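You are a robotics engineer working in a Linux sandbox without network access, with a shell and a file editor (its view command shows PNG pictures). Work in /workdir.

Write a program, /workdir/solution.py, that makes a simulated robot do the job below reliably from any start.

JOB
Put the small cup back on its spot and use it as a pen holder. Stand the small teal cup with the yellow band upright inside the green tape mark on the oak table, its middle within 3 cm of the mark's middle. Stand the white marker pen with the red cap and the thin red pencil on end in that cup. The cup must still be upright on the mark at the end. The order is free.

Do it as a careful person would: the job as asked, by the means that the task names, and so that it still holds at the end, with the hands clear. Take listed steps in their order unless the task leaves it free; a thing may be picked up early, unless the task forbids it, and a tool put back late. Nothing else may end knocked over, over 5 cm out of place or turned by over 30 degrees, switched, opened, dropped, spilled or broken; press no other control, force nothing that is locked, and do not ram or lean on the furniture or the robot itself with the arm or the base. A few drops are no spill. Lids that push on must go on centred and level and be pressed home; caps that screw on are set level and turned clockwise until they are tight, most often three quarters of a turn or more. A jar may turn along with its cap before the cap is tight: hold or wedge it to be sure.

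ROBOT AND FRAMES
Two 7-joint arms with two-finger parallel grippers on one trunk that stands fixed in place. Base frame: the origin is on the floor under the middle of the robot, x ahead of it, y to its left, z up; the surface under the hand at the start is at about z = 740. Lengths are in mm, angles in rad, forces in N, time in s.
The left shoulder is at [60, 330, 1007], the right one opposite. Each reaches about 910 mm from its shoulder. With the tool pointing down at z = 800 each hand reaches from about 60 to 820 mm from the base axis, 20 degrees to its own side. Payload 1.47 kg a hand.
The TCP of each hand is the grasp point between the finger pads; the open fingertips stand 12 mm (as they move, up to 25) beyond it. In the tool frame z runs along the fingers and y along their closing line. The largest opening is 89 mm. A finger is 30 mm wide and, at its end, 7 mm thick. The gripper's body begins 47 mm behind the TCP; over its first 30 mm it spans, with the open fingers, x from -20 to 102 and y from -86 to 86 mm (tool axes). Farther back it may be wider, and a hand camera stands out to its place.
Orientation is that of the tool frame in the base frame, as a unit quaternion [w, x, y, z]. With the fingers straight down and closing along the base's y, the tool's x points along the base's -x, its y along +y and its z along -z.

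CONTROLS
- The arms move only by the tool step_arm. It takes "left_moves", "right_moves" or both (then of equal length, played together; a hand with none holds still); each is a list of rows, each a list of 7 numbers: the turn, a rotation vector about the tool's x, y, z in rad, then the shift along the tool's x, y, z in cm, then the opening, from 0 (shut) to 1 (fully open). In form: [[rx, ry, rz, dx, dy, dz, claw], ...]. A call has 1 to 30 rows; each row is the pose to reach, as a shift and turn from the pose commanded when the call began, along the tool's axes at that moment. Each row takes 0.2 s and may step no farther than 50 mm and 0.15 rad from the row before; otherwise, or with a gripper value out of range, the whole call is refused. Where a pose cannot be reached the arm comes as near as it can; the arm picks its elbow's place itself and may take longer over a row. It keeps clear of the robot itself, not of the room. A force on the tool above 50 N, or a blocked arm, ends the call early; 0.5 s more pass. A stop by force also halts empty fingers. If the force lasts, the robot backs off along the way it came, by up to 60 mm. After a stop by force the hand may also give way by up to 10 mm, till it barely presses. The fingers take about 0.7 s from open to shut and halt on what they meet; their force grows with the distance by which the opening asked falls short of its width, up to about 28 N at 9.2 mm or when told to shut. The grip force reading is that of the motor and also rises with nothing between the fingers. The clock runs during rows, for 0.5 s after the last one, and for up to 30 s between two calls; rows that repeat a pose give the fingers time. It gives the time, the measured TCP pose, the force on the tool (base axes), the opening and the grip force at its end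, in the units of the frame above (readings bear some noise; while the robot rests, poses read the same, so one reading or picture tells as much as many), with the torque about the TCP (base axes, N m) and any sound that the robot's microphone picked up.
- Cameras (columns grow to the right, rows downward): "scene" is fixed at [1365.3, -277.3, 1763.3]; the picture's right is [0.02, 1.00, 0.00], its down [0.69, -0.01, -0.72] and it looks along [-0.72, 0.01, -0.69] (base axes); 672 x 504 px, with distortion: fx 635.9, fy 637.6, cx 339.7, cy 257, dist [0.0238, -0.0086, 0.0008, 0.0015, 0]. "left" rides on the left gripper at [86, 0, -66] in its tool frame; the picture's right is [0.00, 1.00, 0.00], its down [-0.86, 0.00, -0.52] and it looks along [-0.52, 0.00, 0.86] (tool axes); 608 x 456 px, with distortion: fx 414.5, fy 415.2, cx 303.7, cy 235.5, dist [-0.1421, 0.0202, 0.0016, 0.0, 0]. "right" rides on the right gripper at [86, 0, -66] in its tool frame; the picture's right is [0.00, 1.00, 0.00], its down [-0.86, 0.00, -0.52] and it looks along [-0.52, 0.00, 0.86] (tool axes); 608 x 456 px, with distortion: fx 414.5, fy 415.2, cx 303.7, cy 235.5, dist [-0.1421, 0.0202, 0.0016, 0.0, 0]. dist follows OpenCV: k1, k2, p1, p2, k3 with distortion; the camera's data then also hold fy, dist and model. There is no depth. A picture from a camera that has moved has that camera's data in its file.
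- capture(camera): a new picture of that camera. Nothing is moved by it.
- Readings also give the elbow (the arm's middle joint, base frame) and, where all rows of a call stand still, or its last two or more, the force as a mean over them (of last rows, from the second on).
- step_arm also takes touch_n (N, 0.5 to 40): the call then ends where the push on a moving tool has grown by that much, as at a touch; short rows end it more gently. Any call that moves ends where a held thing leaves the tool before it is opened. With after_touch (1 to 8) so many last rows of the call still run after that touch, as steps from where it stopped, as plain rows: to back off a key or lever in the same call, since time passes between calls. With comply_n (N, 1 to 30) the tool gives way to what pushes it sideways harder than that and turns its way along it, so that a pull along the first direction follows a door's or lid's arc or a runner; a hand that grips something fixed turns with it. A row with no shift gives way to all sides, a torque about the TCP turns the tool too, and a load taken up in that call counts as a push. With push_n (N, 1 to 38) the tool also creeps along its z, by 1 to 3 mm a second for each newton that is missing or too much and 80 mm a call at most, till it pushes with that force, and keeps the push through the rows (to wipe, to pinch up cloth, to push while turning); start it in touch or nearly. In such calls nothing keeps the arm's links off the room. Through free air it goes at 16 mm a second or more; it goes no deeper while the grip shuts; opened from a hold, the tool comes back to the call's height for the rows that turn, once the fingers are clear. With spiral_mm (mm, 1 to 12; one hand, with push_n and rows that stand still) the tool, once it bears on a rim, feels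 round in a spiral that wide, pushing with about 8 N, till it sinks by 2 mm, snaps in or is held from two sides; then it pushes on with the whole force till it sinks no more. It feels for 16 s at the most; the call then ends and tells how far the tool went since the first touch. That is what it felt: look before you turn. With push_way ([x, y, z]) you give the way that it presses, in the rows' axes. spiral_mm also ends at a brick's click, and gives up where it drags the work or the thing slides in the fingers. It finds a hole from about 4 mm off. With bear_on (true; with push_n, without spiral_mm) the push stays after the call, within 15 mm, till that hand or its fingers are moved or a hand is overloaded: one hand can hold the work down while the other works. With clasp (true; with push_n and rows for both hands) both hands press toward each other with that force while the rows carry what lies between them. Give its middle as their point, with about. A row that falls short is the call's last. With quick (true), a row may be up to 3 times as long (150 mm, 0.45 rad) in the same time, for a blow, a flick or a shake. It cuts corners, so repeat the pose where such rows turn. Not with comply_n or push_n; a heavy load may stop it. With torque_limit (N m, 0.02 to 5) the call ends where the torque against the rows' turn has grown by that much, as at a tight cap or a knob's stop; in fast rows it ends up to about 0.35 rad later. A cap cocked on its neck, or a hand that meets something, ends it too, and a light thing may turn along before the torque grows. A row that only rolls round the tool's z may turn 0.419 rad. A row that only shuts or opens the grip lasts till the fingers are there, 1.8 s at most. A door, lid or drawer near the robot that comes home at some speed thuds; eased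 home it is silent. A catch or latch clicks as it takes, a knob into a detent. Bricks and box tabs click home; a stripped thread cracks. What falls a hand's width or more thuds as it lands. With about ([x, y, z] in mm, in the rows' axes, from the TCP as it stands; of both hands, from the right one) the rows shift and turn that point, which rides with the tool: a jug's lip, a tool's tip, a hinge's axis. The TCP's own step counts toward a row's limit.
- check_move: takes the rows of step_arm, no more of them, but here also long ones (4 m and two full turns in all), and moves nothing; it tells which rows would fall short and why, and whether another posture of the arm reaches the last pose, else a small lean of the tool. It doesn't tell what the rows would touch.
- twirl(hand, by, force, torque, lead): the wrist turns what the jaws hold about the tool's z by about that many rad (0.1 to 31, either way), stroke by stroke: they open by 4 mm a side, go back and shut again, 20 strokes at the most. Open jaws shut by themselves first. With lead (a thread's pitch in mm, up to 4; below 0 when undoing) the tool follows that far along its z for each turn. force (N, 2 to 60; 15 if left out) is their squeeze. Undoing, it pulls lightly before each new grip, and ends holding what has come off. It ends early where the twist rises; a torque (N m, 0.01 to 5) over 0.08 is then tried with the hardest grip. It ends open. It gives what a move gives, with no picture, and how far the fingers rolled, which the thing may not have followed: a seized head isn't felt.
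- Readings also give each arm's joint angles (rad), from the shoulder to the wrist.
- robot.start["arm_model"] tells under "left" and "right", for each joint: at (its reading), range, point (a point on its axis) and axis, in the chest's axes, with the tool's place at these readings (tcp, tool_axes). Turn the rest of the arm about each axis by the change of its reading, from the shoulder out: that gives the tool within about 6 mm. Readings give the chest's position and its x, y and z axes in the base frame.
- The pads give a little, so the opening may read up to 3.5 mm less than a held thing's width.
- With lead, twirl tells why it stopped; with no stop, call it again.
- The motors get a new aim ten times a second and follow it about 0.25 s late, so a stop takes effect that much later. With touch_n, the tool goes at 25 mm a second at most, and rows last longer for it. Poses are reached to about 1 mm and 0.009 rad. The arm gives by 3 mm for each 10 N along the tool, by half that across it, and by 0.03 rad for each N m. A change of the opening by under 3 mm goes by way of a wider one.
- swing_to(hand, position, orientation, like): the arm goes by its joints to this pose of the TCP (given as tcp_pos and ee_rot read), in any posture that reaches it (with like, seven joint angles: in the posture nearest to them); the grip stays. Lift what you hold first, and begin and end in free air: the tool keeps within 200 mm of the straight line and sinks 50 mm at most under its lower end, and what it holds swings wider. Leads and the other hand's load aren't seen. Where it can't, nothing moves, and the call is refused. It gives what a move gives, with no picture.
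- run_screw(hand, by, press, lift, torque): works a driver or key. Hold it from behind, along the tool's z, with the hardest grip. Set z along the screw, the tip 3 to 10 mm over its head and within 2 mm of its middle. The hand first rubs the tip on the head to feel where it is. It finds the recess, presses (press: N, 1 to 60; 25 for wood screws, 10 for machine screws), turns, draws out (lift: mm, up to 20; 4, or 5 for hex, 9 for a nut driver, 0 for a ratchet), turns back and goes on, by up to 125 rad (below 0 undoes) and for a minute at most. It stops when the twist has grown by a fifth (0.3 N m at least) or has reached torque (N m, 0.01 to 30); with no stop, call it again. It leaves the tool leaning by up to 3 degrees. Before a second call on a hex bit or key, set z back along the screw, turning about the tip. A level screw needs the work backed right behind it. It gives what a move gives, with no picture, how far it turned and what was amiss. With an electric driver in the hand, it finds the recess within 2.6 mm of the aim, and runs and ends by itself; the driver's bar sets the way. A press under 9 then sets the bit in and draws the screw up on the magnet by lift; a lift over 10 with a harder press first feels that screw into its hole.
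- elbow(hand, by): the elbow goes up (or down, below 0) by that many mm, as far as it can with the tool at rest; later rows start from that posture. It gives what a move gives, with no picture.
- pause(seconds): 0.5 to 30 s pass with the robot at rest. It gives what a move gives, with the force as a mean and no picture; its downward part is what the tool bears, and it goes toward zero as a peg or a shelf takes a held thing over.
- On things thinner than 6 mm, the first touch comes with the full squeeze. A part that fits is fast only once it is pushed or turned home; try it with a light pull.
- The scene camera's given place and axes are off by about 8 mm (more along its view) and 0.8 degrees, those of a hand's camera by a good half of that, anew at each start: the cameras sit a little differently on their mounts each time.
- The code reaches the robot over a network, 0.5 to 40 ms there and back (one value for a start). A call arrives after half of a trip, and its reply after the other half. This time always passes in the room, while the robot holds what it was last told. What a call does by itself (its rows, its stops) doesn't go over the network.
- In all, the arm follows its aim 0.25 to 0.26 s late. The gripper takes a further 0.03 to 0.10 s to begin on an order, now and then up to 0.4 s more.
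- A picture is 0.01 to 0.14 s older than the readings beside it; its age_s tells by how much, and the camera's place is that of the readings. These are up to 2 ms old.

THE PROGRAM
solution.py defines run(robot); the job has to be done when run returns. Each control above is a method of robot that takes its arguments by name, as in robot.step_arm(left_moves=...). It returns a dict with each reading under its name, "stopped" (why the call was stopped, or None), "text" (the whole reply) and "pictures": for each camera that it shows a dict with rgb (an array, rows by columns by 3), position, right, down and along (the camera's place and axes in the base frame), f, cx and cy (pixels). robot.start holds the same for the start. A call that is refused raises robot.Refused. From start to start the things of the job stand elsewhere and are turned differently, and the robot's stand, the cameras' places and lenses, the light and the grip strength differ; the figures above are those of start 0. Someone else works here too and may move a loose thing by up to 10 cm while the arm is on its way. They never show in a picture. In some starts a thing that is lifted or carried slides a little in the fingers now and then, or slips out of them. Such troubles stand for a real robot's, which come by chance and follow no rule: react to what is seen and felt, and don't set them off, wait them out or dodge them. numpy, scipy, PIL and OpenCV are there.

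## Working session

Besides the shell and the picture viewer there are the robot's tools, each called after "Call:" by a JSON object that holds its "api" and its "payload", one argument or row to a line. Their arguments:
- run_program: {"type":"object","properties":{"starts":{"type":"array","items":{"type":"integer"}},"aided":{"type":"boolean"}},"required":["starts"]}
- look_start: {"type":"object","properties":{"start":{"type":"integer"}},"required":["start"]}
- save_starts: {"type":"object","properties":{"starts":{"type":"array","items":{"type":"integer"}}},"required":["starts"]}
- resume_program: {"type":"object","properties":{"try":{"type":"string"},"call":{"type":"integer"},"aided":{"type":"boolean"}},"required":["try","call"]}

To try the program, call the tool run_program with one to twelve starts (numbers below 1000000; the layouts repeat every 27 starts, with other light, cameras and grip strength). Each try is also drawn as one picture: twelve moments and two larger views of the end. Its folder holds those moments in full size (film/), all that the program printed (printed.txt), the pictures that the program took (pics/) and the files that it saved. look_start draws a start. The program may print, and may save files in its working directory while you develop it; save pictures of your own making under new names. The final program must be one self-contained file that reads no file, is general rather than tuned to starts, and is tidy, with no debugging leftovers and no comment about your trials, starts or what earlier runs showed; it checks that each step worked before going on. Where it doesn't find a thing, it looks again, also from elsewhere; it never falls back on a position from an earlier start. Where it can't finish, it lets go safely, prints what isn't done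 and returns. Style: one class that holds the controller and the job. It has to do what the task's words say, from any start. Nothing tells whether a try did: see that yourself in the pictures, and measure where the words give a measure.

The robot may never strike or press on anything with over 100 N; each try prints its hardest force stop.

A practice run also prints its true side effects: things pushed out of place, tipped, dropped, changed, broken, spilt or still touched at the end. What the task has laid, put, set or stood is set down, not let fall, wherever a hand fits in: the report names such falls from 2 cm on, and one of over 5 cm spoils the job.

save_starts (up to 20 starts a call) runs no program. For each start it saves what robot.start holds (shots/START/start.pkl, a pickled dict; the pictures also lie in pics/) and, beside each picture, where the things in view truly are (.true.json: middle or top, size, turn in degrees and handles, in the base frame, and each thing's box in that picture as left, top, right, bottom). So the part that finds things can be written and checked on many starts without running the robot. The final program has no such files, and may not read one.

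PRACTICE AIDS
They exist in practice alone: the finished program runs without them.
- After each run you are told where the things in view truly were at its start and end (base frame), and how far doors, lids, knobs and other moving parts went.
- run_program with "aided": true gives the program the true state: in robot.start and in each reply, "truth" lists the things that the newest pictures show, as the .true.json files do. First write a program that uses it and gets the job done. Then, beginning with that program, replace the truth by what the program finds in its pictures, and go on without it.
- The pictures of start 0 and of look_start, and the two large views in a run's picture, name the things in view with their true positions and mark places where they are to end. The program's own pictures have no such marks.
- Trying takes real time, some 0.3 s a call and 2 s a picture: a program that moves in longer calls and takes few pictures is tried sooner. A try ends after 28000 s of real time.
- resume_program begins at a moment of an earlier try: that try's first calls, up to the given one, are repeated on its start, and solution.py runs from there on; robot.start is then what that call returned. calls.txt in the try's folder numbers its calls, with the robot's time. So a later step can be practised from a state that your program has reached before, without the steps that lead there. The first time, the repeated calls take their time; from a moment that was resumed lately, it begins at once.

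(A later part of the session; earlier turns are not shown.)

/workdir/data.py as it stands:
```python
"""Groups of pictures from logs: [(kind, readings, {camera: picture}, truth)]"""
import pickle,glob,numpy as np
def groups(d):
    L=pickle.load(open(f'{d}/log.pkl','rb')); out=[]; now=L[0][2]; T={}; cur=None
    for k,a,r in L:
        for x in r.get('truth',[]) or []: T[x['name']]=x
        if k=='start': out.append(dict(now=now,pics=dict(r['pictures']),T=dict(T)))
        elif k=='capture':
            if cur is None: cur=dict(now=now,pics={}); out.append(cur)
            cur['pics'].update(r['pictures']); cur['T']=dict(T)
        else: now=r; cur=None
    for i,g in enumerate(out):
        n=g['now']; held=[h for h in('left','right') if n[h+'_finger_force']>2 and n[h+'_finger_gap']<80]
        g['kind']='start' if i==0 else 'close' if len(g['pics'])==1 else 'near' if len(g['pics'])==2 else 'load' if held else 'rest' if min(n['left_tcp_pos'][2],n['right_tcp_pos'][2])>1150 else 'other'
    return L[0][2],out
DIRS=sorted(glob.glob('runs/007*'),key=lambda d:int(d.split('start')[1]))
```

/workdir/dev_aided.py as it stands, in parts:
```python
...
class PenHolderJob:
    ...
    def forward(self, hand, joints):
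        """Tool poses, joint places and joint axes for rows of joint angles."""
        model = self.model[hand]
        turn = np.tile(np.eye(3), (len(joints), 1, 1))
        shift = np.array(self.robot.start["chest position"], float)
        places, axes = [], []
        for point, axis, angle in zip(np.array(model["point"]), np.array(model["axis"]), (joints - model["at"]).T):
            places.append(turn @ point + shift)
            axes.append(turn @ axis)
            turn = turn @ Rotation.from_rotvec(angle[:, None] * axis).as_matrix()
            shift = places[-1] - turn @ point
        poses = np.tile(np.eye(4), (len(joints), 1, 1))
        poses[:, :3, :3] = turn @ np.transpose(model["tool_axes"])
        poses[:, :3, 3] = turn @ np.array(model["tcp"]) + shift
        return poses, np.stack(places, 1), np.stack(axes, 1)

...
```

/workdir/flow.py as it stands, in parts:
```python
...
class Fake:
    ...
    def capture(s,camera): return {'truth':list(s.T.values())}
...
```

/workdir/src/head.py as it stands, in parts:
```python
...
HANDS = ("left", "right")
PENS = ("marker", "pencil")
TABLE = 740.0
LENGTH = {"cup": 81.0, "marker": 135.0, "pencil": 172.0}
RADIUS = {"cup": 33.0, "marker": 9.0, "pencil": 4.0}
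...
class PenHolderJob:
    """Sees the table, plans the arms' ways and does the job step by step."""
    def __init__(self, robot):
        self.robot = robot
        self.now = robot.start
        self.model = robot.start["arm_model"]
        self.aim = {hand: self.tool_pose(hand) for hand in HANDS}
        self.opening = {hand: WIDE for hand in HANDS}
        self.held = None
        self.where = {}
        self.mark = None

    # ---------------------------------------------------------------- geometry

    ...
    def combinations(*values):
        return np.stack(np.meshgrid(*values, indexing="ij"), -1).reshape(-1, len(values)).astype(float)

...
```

View /workdir/v/a.png

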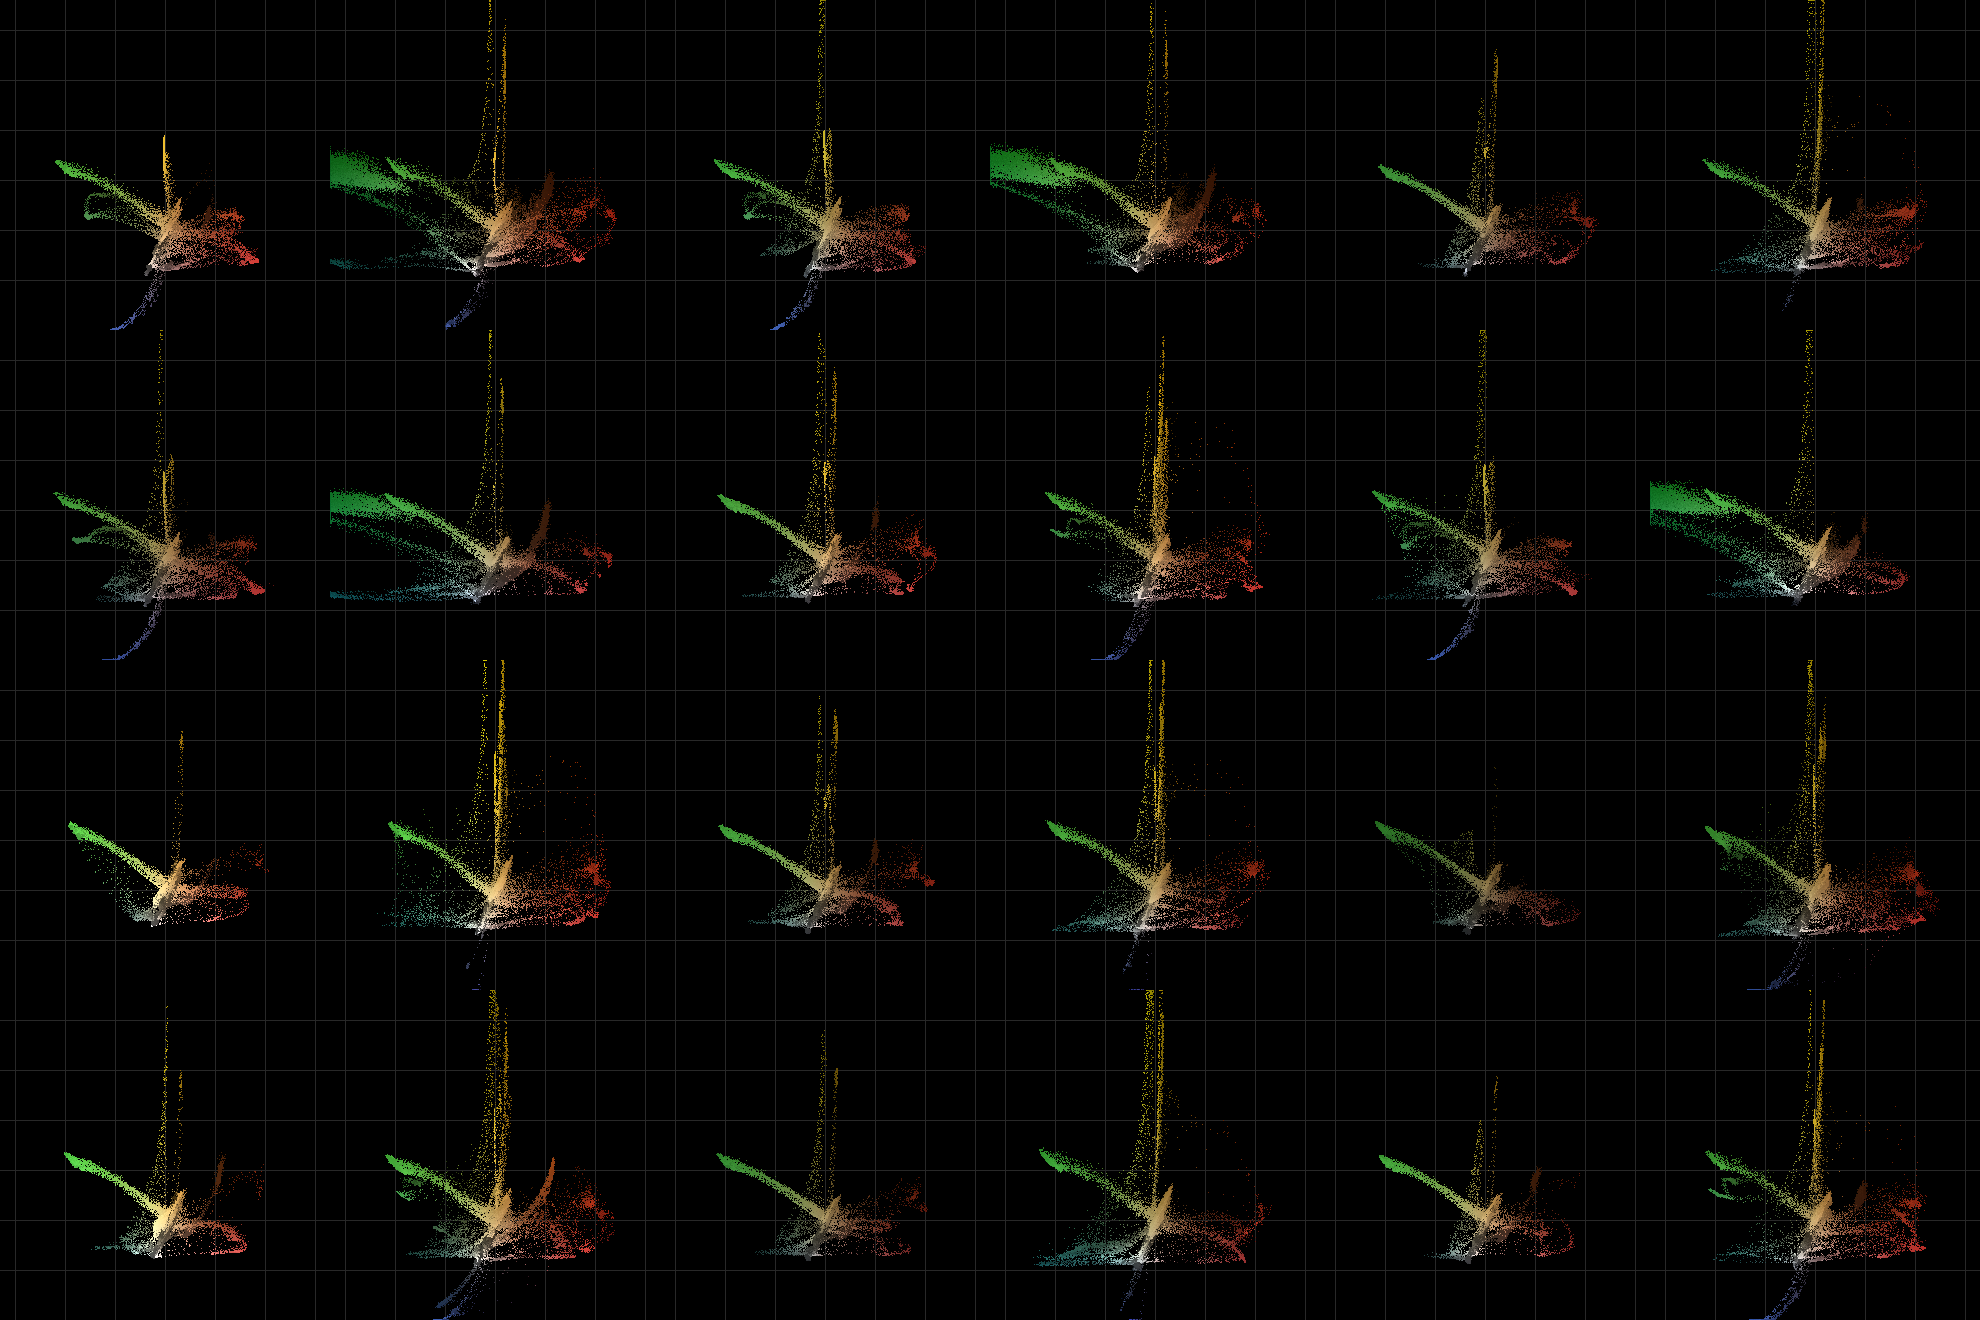

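```bash
cd /workdir && export OMP_NUM_THREADS=1 && cat > src/see.py <<'E'

    # ---------------------------------------------------------------- pictures

    @staticmethod
    def ramp(values, zero, one):
        return np.clip((values - zero) / (one - zero), 0, 1)

    def view_of(self, camera, picture):
        """A picture with its camera's data and its colours, which are judged against the table's own."""
        red, green, blue = cv2.split(np.log(cv2.GaussianBlur(np.float32(picture["rgb"]), (0, 0), 0.6) + 8))
        tints = red - green, green - blue, np.maximum(red, green)
        oak = (tints[0] > -0.05) & (tints[1] > np.maximum(tints[0], 0.2)) & (tints[1] < 0.9) & (green > 4.2)
        ruddy, warm, light = (tint - np.median(tint[oak] if oak.any() else tint) for tint in tints)
        redness, ramp = ruddy - 0.4 * warm, self.ramp
        plain = ramp(redness, -0.2, -0.1) * ramp(redness, 0.22, 0.09)
        colours = {"wood": plain * ramp(warm, -0.27, -0.17) * ramp(light, -1.1, -0.8),
                   "green": ramp(ruddy, -0.25, -0.55) * ramp(warm + 0.35 * ruddy, -0.05, 0.05),
                   "red": ramp(redness, 0.1, 0.4) * ramp(light, -1.3, -0.9) * ramp(warm, 0.3, 0.15),
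                   "white": plain * ramp(warm, -0.15, -0.27) * ramp(light, -0.7, -0.25),
                   "grey": plain * ramp(warm, -0.15, -0.27) * ramp(light, -1.4, -1.0),
                   "teal": ramp(redness, -0.06, -0.25) * ramp(warm, 0.1, -0.1) * ramp(warm, -0.7, -0.5),
                   "yellow": ramp(redness, -0.12, -0.3) * ramp(warm, 0.1, 0.4) * ramp(ruddy, -0.5, -0.3)}
        return {"camera": camera, "colours": colours, "brightness": green + blue,
                "position": np.array(picture["position"], float),
                "axes": np.array([picture["right"], picture["down"], picture["along"]], float),
                "lens": np.array([[picture["f"], 0, picture["cx"]], [0, picture["fy"], picture["cy"]], [0, 0, 1]]),
                "distortion": np.array(picture["dist"], float)}

    def look(self, *cameras):
        return [self.view_of(camera, self.robot.capture(camera=camera)["pictures"][camera]) for camera in cameras]

    def camera_pose(self, view):
        """The camera's place and axes, corrected for the way it sits on its mount."""
        shift, turn = self.mount_error[view["camera"]]
        return view["position"] + shift @ view["axes"], cv2.Rodrigues(-turn)[0] @ view["axes"]

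    def pixels(self, view, points):
        """The columns and rows at which points show, and whether they are in the picture."""
        position, axes = self.camera_pose(view)
        x, y, z = np.moveaxis(np.float32((points - position) @ axes.T), -1, 0)
        x, y = x / np.maximum(z, 1), y / np.maximum(z, 1)
        k1, k2, p1, p2, k3 = view["distortion"].tolist()
        (fx, _, cx), (_, fy, cy), _ = view["lens"].tolist()
        square = np.minimum(x * x + y * y, 2)
        gain = 1 + square * (k1 + square * (k2 + square * k3)) + 2 * (p1 * y + p2 * x)
        columns, rows = fx * (x * gain + p2 * square) + cx, fy * (y * gain + p1 * square) + cy
        height, width = view["brightness"].shape
        return columns, rows, (square < 2) & (columns > 0) & (columns < width - 1) & (rows > 0) & (rows < height - 1)

    def sampled(self, view, layer, grid):
        """A layer of a picture at a grid of points; 0 outside the picture."""
        columns, rows, inside = self.pixels(view, grid)
        return cv2.remap(np.float32(layer), columns * inside, rows * inside, cv2.INTER_LINEAR) * inside

    def at_height(self, view, pixels, height):
        """The points at a height above the table that show at these pixels."""
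        position, axes = self.camera_pose(view)
        flat = cv2.undistortPoints(np.array(pixels, float)[:, None], view["lens"], view["distortion"])[:, 0]
        rays = np.c_[flat, np.ones(len(flat))] @ axes
        return position + rays * (TABLE + height - position[2]) / np.minimum(rays[:, 2:], -0.01)

    @staticmethod
    def table_grid(step, height=0.0):
        x, y = np.meshgrid(*(np.arange(low, high, step) for low, high in FIELD), indexing="ij")
        return np.stack([x, y, np.full(x.shape, TABLE + height)], -1)

    def calibrate(self, views):
        """Find how the cameras sit on their mounts, by bringing the wood grain of all views to agree."""
        step, half, reach = 2.0, 20, 22
        grid, grains, bare = self.table_grid(step), [], []
        for view in views:
            flat = self.sampled(view, view["brightness"], grid)
            grains.append(cv2.GaussianBlur(flat, (0, 0), 1) - cv2.GaussianBlur(flat, (0, 0), 3))
            wood = self.sampled(view, view["colours"]["wood"], grid)
            bare.append(ndimage.minimum_filter(wood, 2 * half + 10, mode="constant") > 0.2)

        def slopes(view, point):
            ray = point - view["position"]
            moves = np.r_[view["axes"], np.cross(view["axes"], ray)]
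            rows = np.zeros((2, len(CAMERAS), 6))
            rows[:, CAMERAS.index(view["camera"])] = (moves - moves[:, 2:] * ray / ray[2])[:, :2].T
            return rows.reshape(2, -1)

        spread = np.concatenate([[5.0] * 3 + [0.008] * 3 if camera in HANDS else [10.0] * 3 + [0.016] * 3
                                 for camera in CAMERAS])
        equations, gaps, span = [np.zeros((2, len(spread)))], [np.zeros(2)], half + reach
        cells = list(itertools.product(*(range(span, size - span, 30) for size in grid.shape[:2])))
        for (a, b), (i, j) in itertools.product(itertools.combinations(range(len(views)), 2), cells):
            if bare[a][i, j] and bare[b][i, j]:
                fit = cv2.matchTemplate(grains[b][i - span:i + span, j - span:j + span],
                                        grains[a][i - half:i + half, j - half:j + half], cv2.TM_CCOEFF_NORMED)
                peak = np.maximum(fit - 0.85 * fit.max(), 0)
                if fit.max() > 0.6 and ndimage.label(peak)[1] == 1:
                    equations.append((slopes(views[a], grid[i, j]) - slopes(views[b], grid[i, j])) * spread)
                    gaps.append((np.array(ndimage.center_of_mass(peak)) - reach) * step)
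        equations, gaps, errors = np.array(equations), np.array(gaps), np.zeros(len(spread))
        for scale in np.geomspace(30, 1.5, 15):
            weights = 1 / (1 + ((gaps - equations @ errors) ** 2).sum(1) / scale ** 2) ** 2
            normal = np.einsum("n,nai,naj->ij", weights, equations, equations) + 9 * np.eye(len(spread))
            errors = np.linalg.solve(normal, np.einsum("n,nai,na->i", weights, equations, gaps))
        self.mount_error = dict(zip(CAMERAS, (errors * spread).reshape(-1, 2, 3)))
        self.dbg=(equations,gaps,errors,weights)
E
python - <<'E'
s=open('src/head.py').read()
s=s.replace('PENS = ("marker", "pencil")\nTABLE = 740.0\n','CAMERAS = ("left", "right", "scene")\nPENS = ("marker", "pencil")\nTABLE = 740.0\nFIELD = ((60.0, 1100.0), (-800.0, 800.0))\n')
s=s.replace('''        self.mark = None
''','''        self.mark = None
        self.mount_error = {camera: np.zeros((2, 3)) for camera in CAMERAS}
''')
open('src/head.py','w').write(s)
E
cat > tp.py <<'E'
from data import *; import cv2,time,sys,types
np.set_printoptions(precision=1,suppress=True,linewidth=220)
S=types.ModuleType('S'); exec(compile(''.join(open(f'src/{n}.py').read() for n in('head','see','motion')),'src','exec'),S.__dict__)
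class R0:
    class Refused(Exception): pass
def setup(d):
    s,G=groups(d); r=R0(); r.start=s; j=S.PenHolderJob(r)
    for g in G: g['views']=[j.view_of(c,p) for c,p in g['pics'].items()]
    return j,G
def M(ims,c,w,name):
    h=w*ims[0].shape[0]//ims[0].shape[1]
    ims=[cv2.resize(i,(w,h),interpolation=cv2.INTER_AREA if w<i.shape[1] else cv2.INTER_NEAREST) for i in ims]
    while len(ims)%c: ims.append(0*ims[0])
    cv2.imwrite(name,np.vstack([np.hstack(ims[i:i+c]) for i in range(0,len(ims),c)])[...,::-1])
E
cat > t8.py <<'E'
from tp import *
for d in DIRS:
    j,G=setup(d); V=G[0]['views']+G[1]['views']+G[2]['views']
    def marks():
        o=[]; m=np.array(G[2]['T']['green tape mark']['top'][:2]); x,y=np.meshgrid(np.arange(-90,90.,.5),np.arange(-90,90.,.5),indexing='ij'); g=np.stack([x+m[0],y+m[1],0*x+740],-1)
        for v in G[2]['views']:
            k=j.sampled(v,v['colours']['green'],g)>.6
            o+=[(x[k].min()+x[k].max())/2,(y[k].min()+y[k].max())/2]
        return np.array(o)
    b=marks(); t=time.time(); j.calibrate(V); eq,gaps,err,w=j.dbg
    print(d[9:],round(time.time()-t,1),len(w),(w>.3).sum(),(np.abs(eq[w>.3][:,:,12:]).sum((1,2))>0).sum(),np.median(np.abs(gaps-eq@err),0).round(2),b,marks(),*[np.r_[e[0],np.degrees(e[1])] for e in j.mount_error.values()])
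E
python t8.py
```

```text
start0 0.4 879 854 413 [0.2 0.3] [  3.2   8.8   0.2  10.8   0.  -24.5] [-1.5  7.  -2.5  7.2 -2.2  7.2] [-0.1 -2.6 -0.5 -0.3  0.1  0.3] [-5.9  2.7  1.7 -0.1  0.7 -0.3] [ 5.7 -6.2 -0.4 -0.2  1.1 -0. ]
start1 0.3 698 675 312 [0.3 0.2] [10.2 -2.8  1.5  3.5 -4.5 13.2] [ 0.   6.8  0.   6.5 -1.   7.5] [-3.8  8.5 -0.  -0.2 -0.1 -0.1] [ 0.9 -2.4 -0.7 -0.3 -0.3  0.1] [ -1.9   2.4 -17.8   0.2   0.    0.1]
start2 0.3 689 671 325 [0.2 0.2] [  4.   -8.5  11.2  -4.5  -4.  -15. ] [ 1.8 -7.   1.5 -7.2  1.2 -7. ] [-0.3  0.3  8.8 -0.1 -0.2 -0.4] [ 1.4 -0.4  7.5 -0.5 -0.2 -0.4] [ 5.  -0.5  8.6  0.2  0.3  0.2]
start3 0.4 882 866 398 [0.2 0.2] [ -4.2  21.2  -3.    8.  -25.2 -10.8] [-1.8  8.  -3.2  7.5 -2.8  7.8] [-0.4 -4.8  3.3 -0.2  0.7 -0.1] [ 3.8  1.4  3.8 -0.  -0.1 -0.2] [11.1  0.5 -3.3 -0.9  0.8 -0.5]
start6 0.4 732 716 413 [0.2 0.2] [ 0.8  2.8 12.2 -5.  -1.2 -7.8] [ 2.5 -5.   2.5 -5.2  2.  -5.2] [ 6.8 -3.1 -0.2 -0.1  0.1  0.3] [ -0.1   3.9 -14.1  -0.4   0.3  -0.2] [ 6.3 -0.2 -2.4 -0.  -0.1  0.3]
start7 0.4 886 866 427 [0.2 0.3] [ 2.2  7.  -2.  12.8  2.5 19.5] [-0.2  5.  -1.   5.5  8.  17.8] [-1.2  1.8  2.  -0.1  0.2 -0.1] [ -1.    1.1 -15.1   0.2   0.2   0. ] [ -0.3  -1.  -17.1  -0.2  -0.    0. ]
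start9 0.4 847 796 446 [0.3 0.3] [ 3.5 -3.8 -3.8 10.2  8.   5.2] [ 1.  -7.2  1.5 11.2  1.2  6. ] [ 1.4  2.2  7.5  0.   0.1 -0.1] [ 1.1 -4.6 -4.7  0.  -0.1  0.1] [ 0.9 -3.8 13.3  0.1  0.1  0.1]
start10 0.4 847 832 395 [0.2 0.2] [ 6.2 -6.2 13.5  0.   3.5 10. ] [ 2.2 -7.   2.  -7.   2.  -7.5] [-0.5 -2.  14.8 -0.5 -0.1  0. ] [-3.4  2.6  3.1 -0.5  0.4 -0.3] [-8.   1.9  4.2 -0.2 -0.4  0.1]
start15 0.3 639 635 347 [0.2 0.2] [-4.2 -8.2  1.5 -3.  14.8 -5. ] [-8.2 -5.5  1.2 -5.2  1.2 -3.8] [ 1.7  3.1  4.2 -0.1 -0.4 -0.2] [ 2.2 -1.8  1.6 -0.1 -0.  -0.2] [ 8.2  0.7 12.1  0.4  0.2  0.2]
start17 0.3 821 792 417 [0.2 0.3] [  3.2  -3.5  -6.5 -10.2  13.5  18.2] [ 1.5 -5.5  1.  -5.2  1.5 -5.2] [ 2.3  3.6  1.4  0.2 -0.  -0.6] [-2.2 -2.5 -3.4  0.3  0.   0.1] [ 3.6 -7.8 17.6  0.7 -0.2 -0.2]
start18 0.3 470 432 139 [0.2 0.3] [ 3.8 -1.   0.  -1.2 -8.2 -3. ] [ 1.2 -4.8  0.8 -4.2  1.  -4.2] [ 1.1 -1.6 -1.  -0.3  0.3 -0.5] [ 2.7  2.9  2.4  0.3 -0.1  0.1] [ 9.4 -2.9  4.5 -0.2  0.1  0.8]
start21 0.4 950 937 495 [0.2 0.2] [  3.   -6.8   8.5  -8.8  10.5 -10.2] [ 2.8 -4.8  2.2 -4.8  2.  -4.5] [-0.6  0.8 -2.9 -0.  -0.1  0. ] [-0.5  1.2 -4.3 -0.4 -0.2 -0.1] [-1.8 -8.8 11.7  0.1  0.1  0.6]
```

```bash
cd /workdir && export OMP_NUM_THREADS=1 && cat > t9.py <<'E'
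from tp import *
rows=[];cups=[]
for d in DIRS[1:10]:
    j,G=setup(d); j.calibrate(G[0]['views']+G[1]['views']+G[2]['views'])
    for k,r in (('marker pen',9),('pencil',4)):
        x=G[2]['T'][k]; c=np.array(x['centre']); a=np.radians(x['yaw']); ax=np.array([np.cos(a),np.sin(a),0])
        best=min([(v,g['pics'][v['camera']]) for g in G[:3] for v in g['views'] if j.pixels(v,c+np.outer([-95,95],ax))[2].all()],key=lambda v:np.linalg.norm(v[0]['position']-c)); v,p=best
        side=np.cross(ax,v['position']-c); side/=np.linalg.norm(side)
        g=c+np.arange(-100,100,.25)[None,:,None]*ax+np.arange(-14,14,.25)[:,None,None]*side
        im=np.dstack([j.sampled(v,p['rgb'][...,i],g) for i in range(3)]).astype(np.uint8); im[:8,::40]=0; im[:20,400]=0; im[56,::4]=0; rows.append(im)
    for g in G:
        if g['kind']=='close':
            v=g['views'][0]; im=g['pics'][v['camera']]['rgb'].copy(); c=np.array(g['T']['small cup']['centre']); a=np.linspace(0,6.28,60)
            for z,r in((0,28),(27,29.5),(54,31),(81,33)):
                u,w,_=j.pixels(v,np.c_[c[0]+r*np.cos(a),c[1]+r*np.sin(a),0*a+740+z])
                for p in zip(u,w): cv2.circle(im,(int(round(p[0])),int(round(p[1]))),1,(255,0,255),-1)
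            cups.append(im[60:420,124:484]); break
M(rows,2,800,'v/a.png'); M(cups[:8],4,480,'v/b.png')
E
python t9.py
```

```text
(no output)
```

View /workdir/v/a.png

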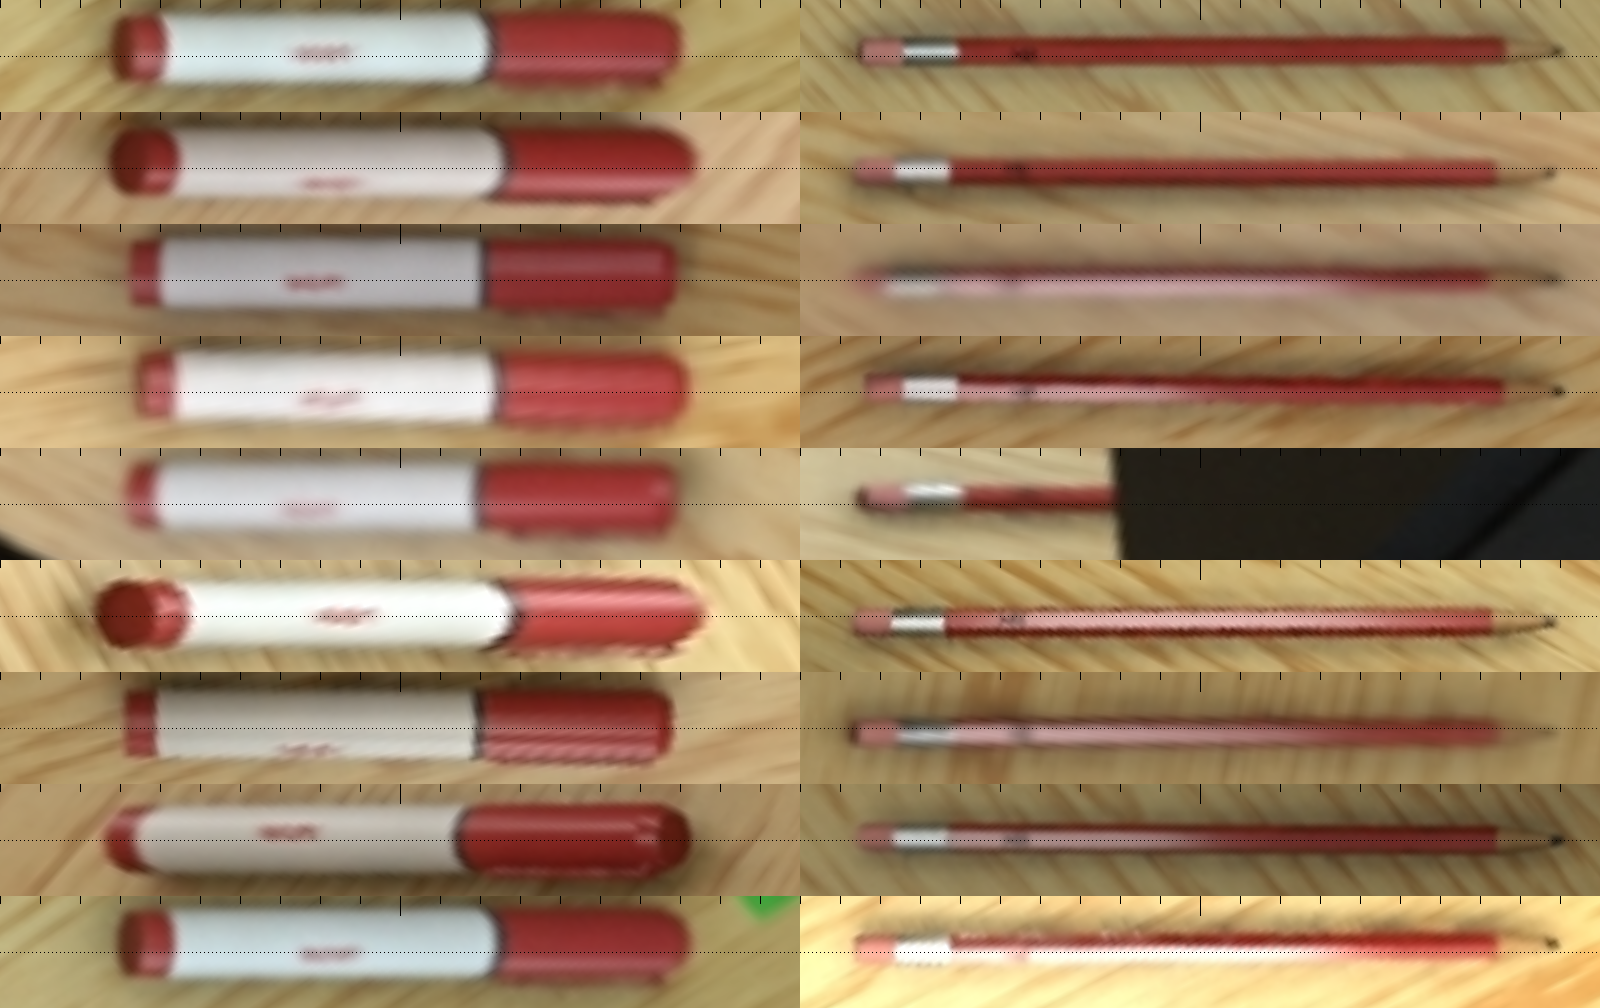

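View /workdir/v/b.png

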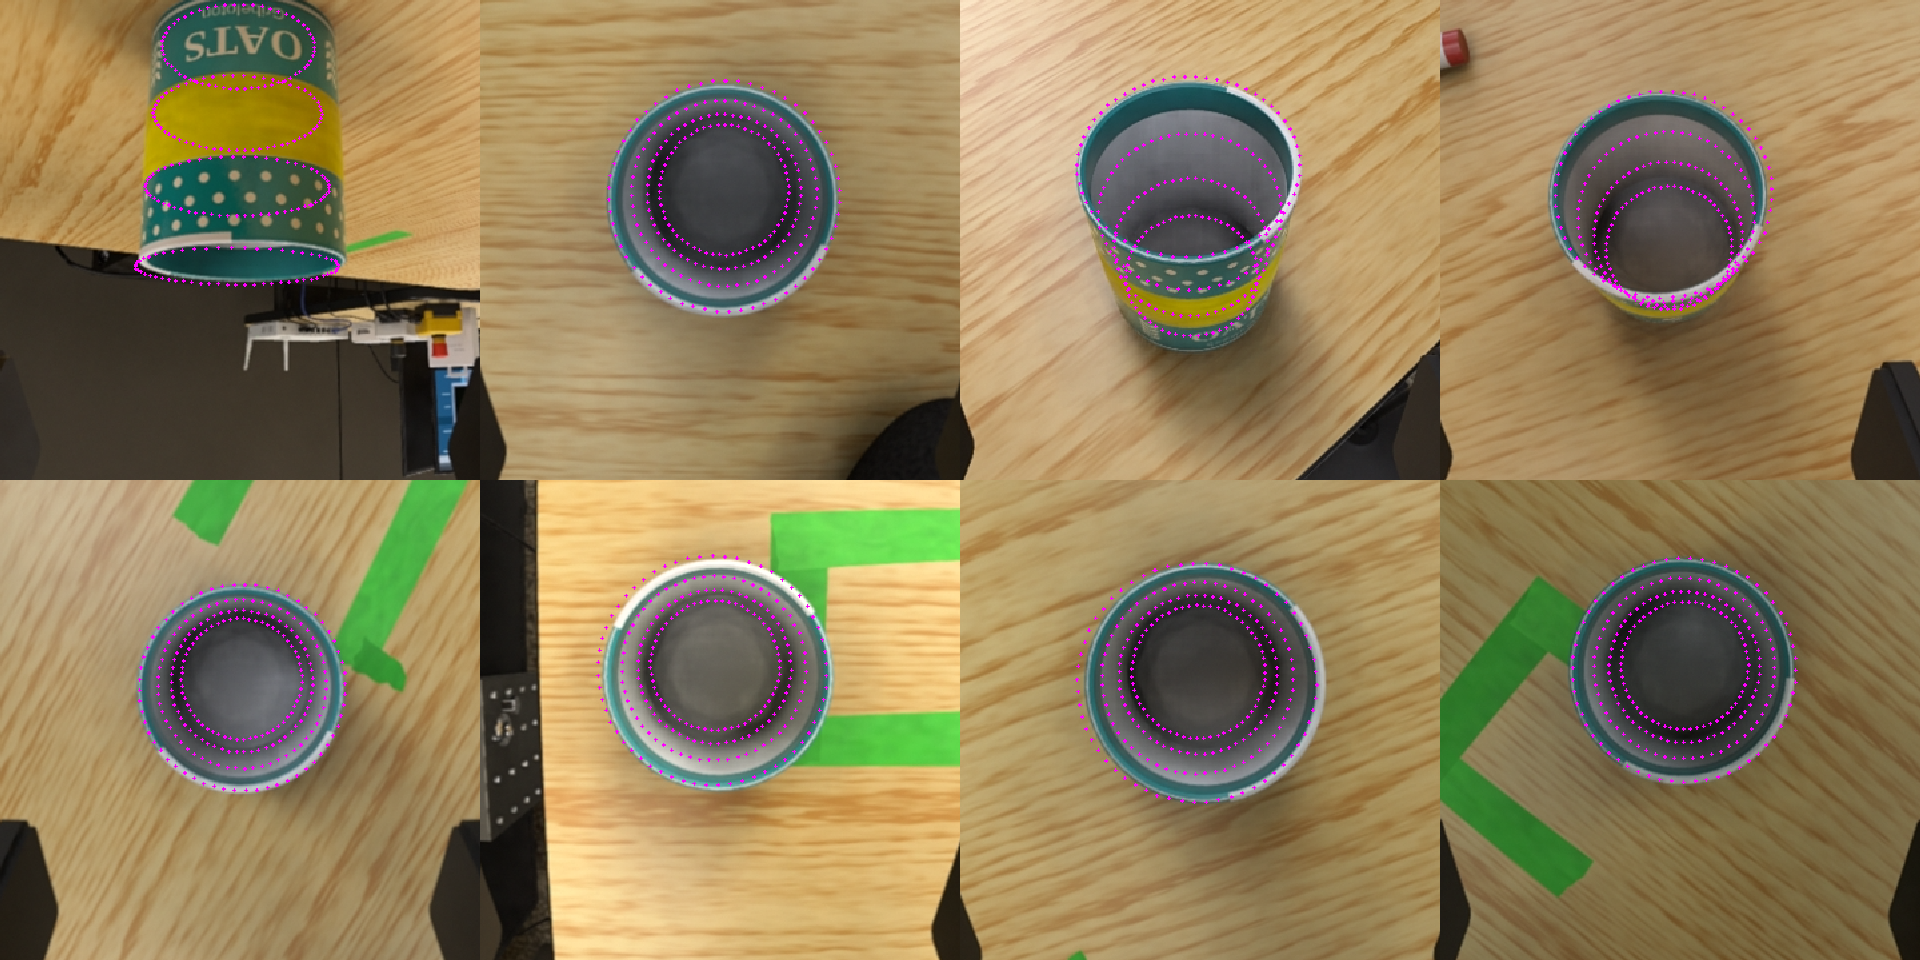

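```bash
cd /workdir && export OMP_NUM_THREADS=1 && cat > t10.py <<'E'
from tp import *
C=dict(wood=(120,90,50),green=(0,255,0),red=(255,0,0),white=(150,150,150),grey=(100,100,100),teal=(0,200,255),yellow=(255,255,0))
ims=[]
for d in [DIRS[i] for i in (3,6,8,9)]:
    j,G=setup(d); cl=[g for g in G if g['kind']=='close']
    for v in (G[2]['views'][0],G[-1]['views'][2],cl[0]['views'][0],cl[-1]['views'][0]):
        ims.append(sum(v['colours'][k][...,None]*C[k] for k in C).clip(0,255).astype(np.uint8))
M(ims,4,500,'v/a.png')
E
python t10.py
```

```text
(no output)
```

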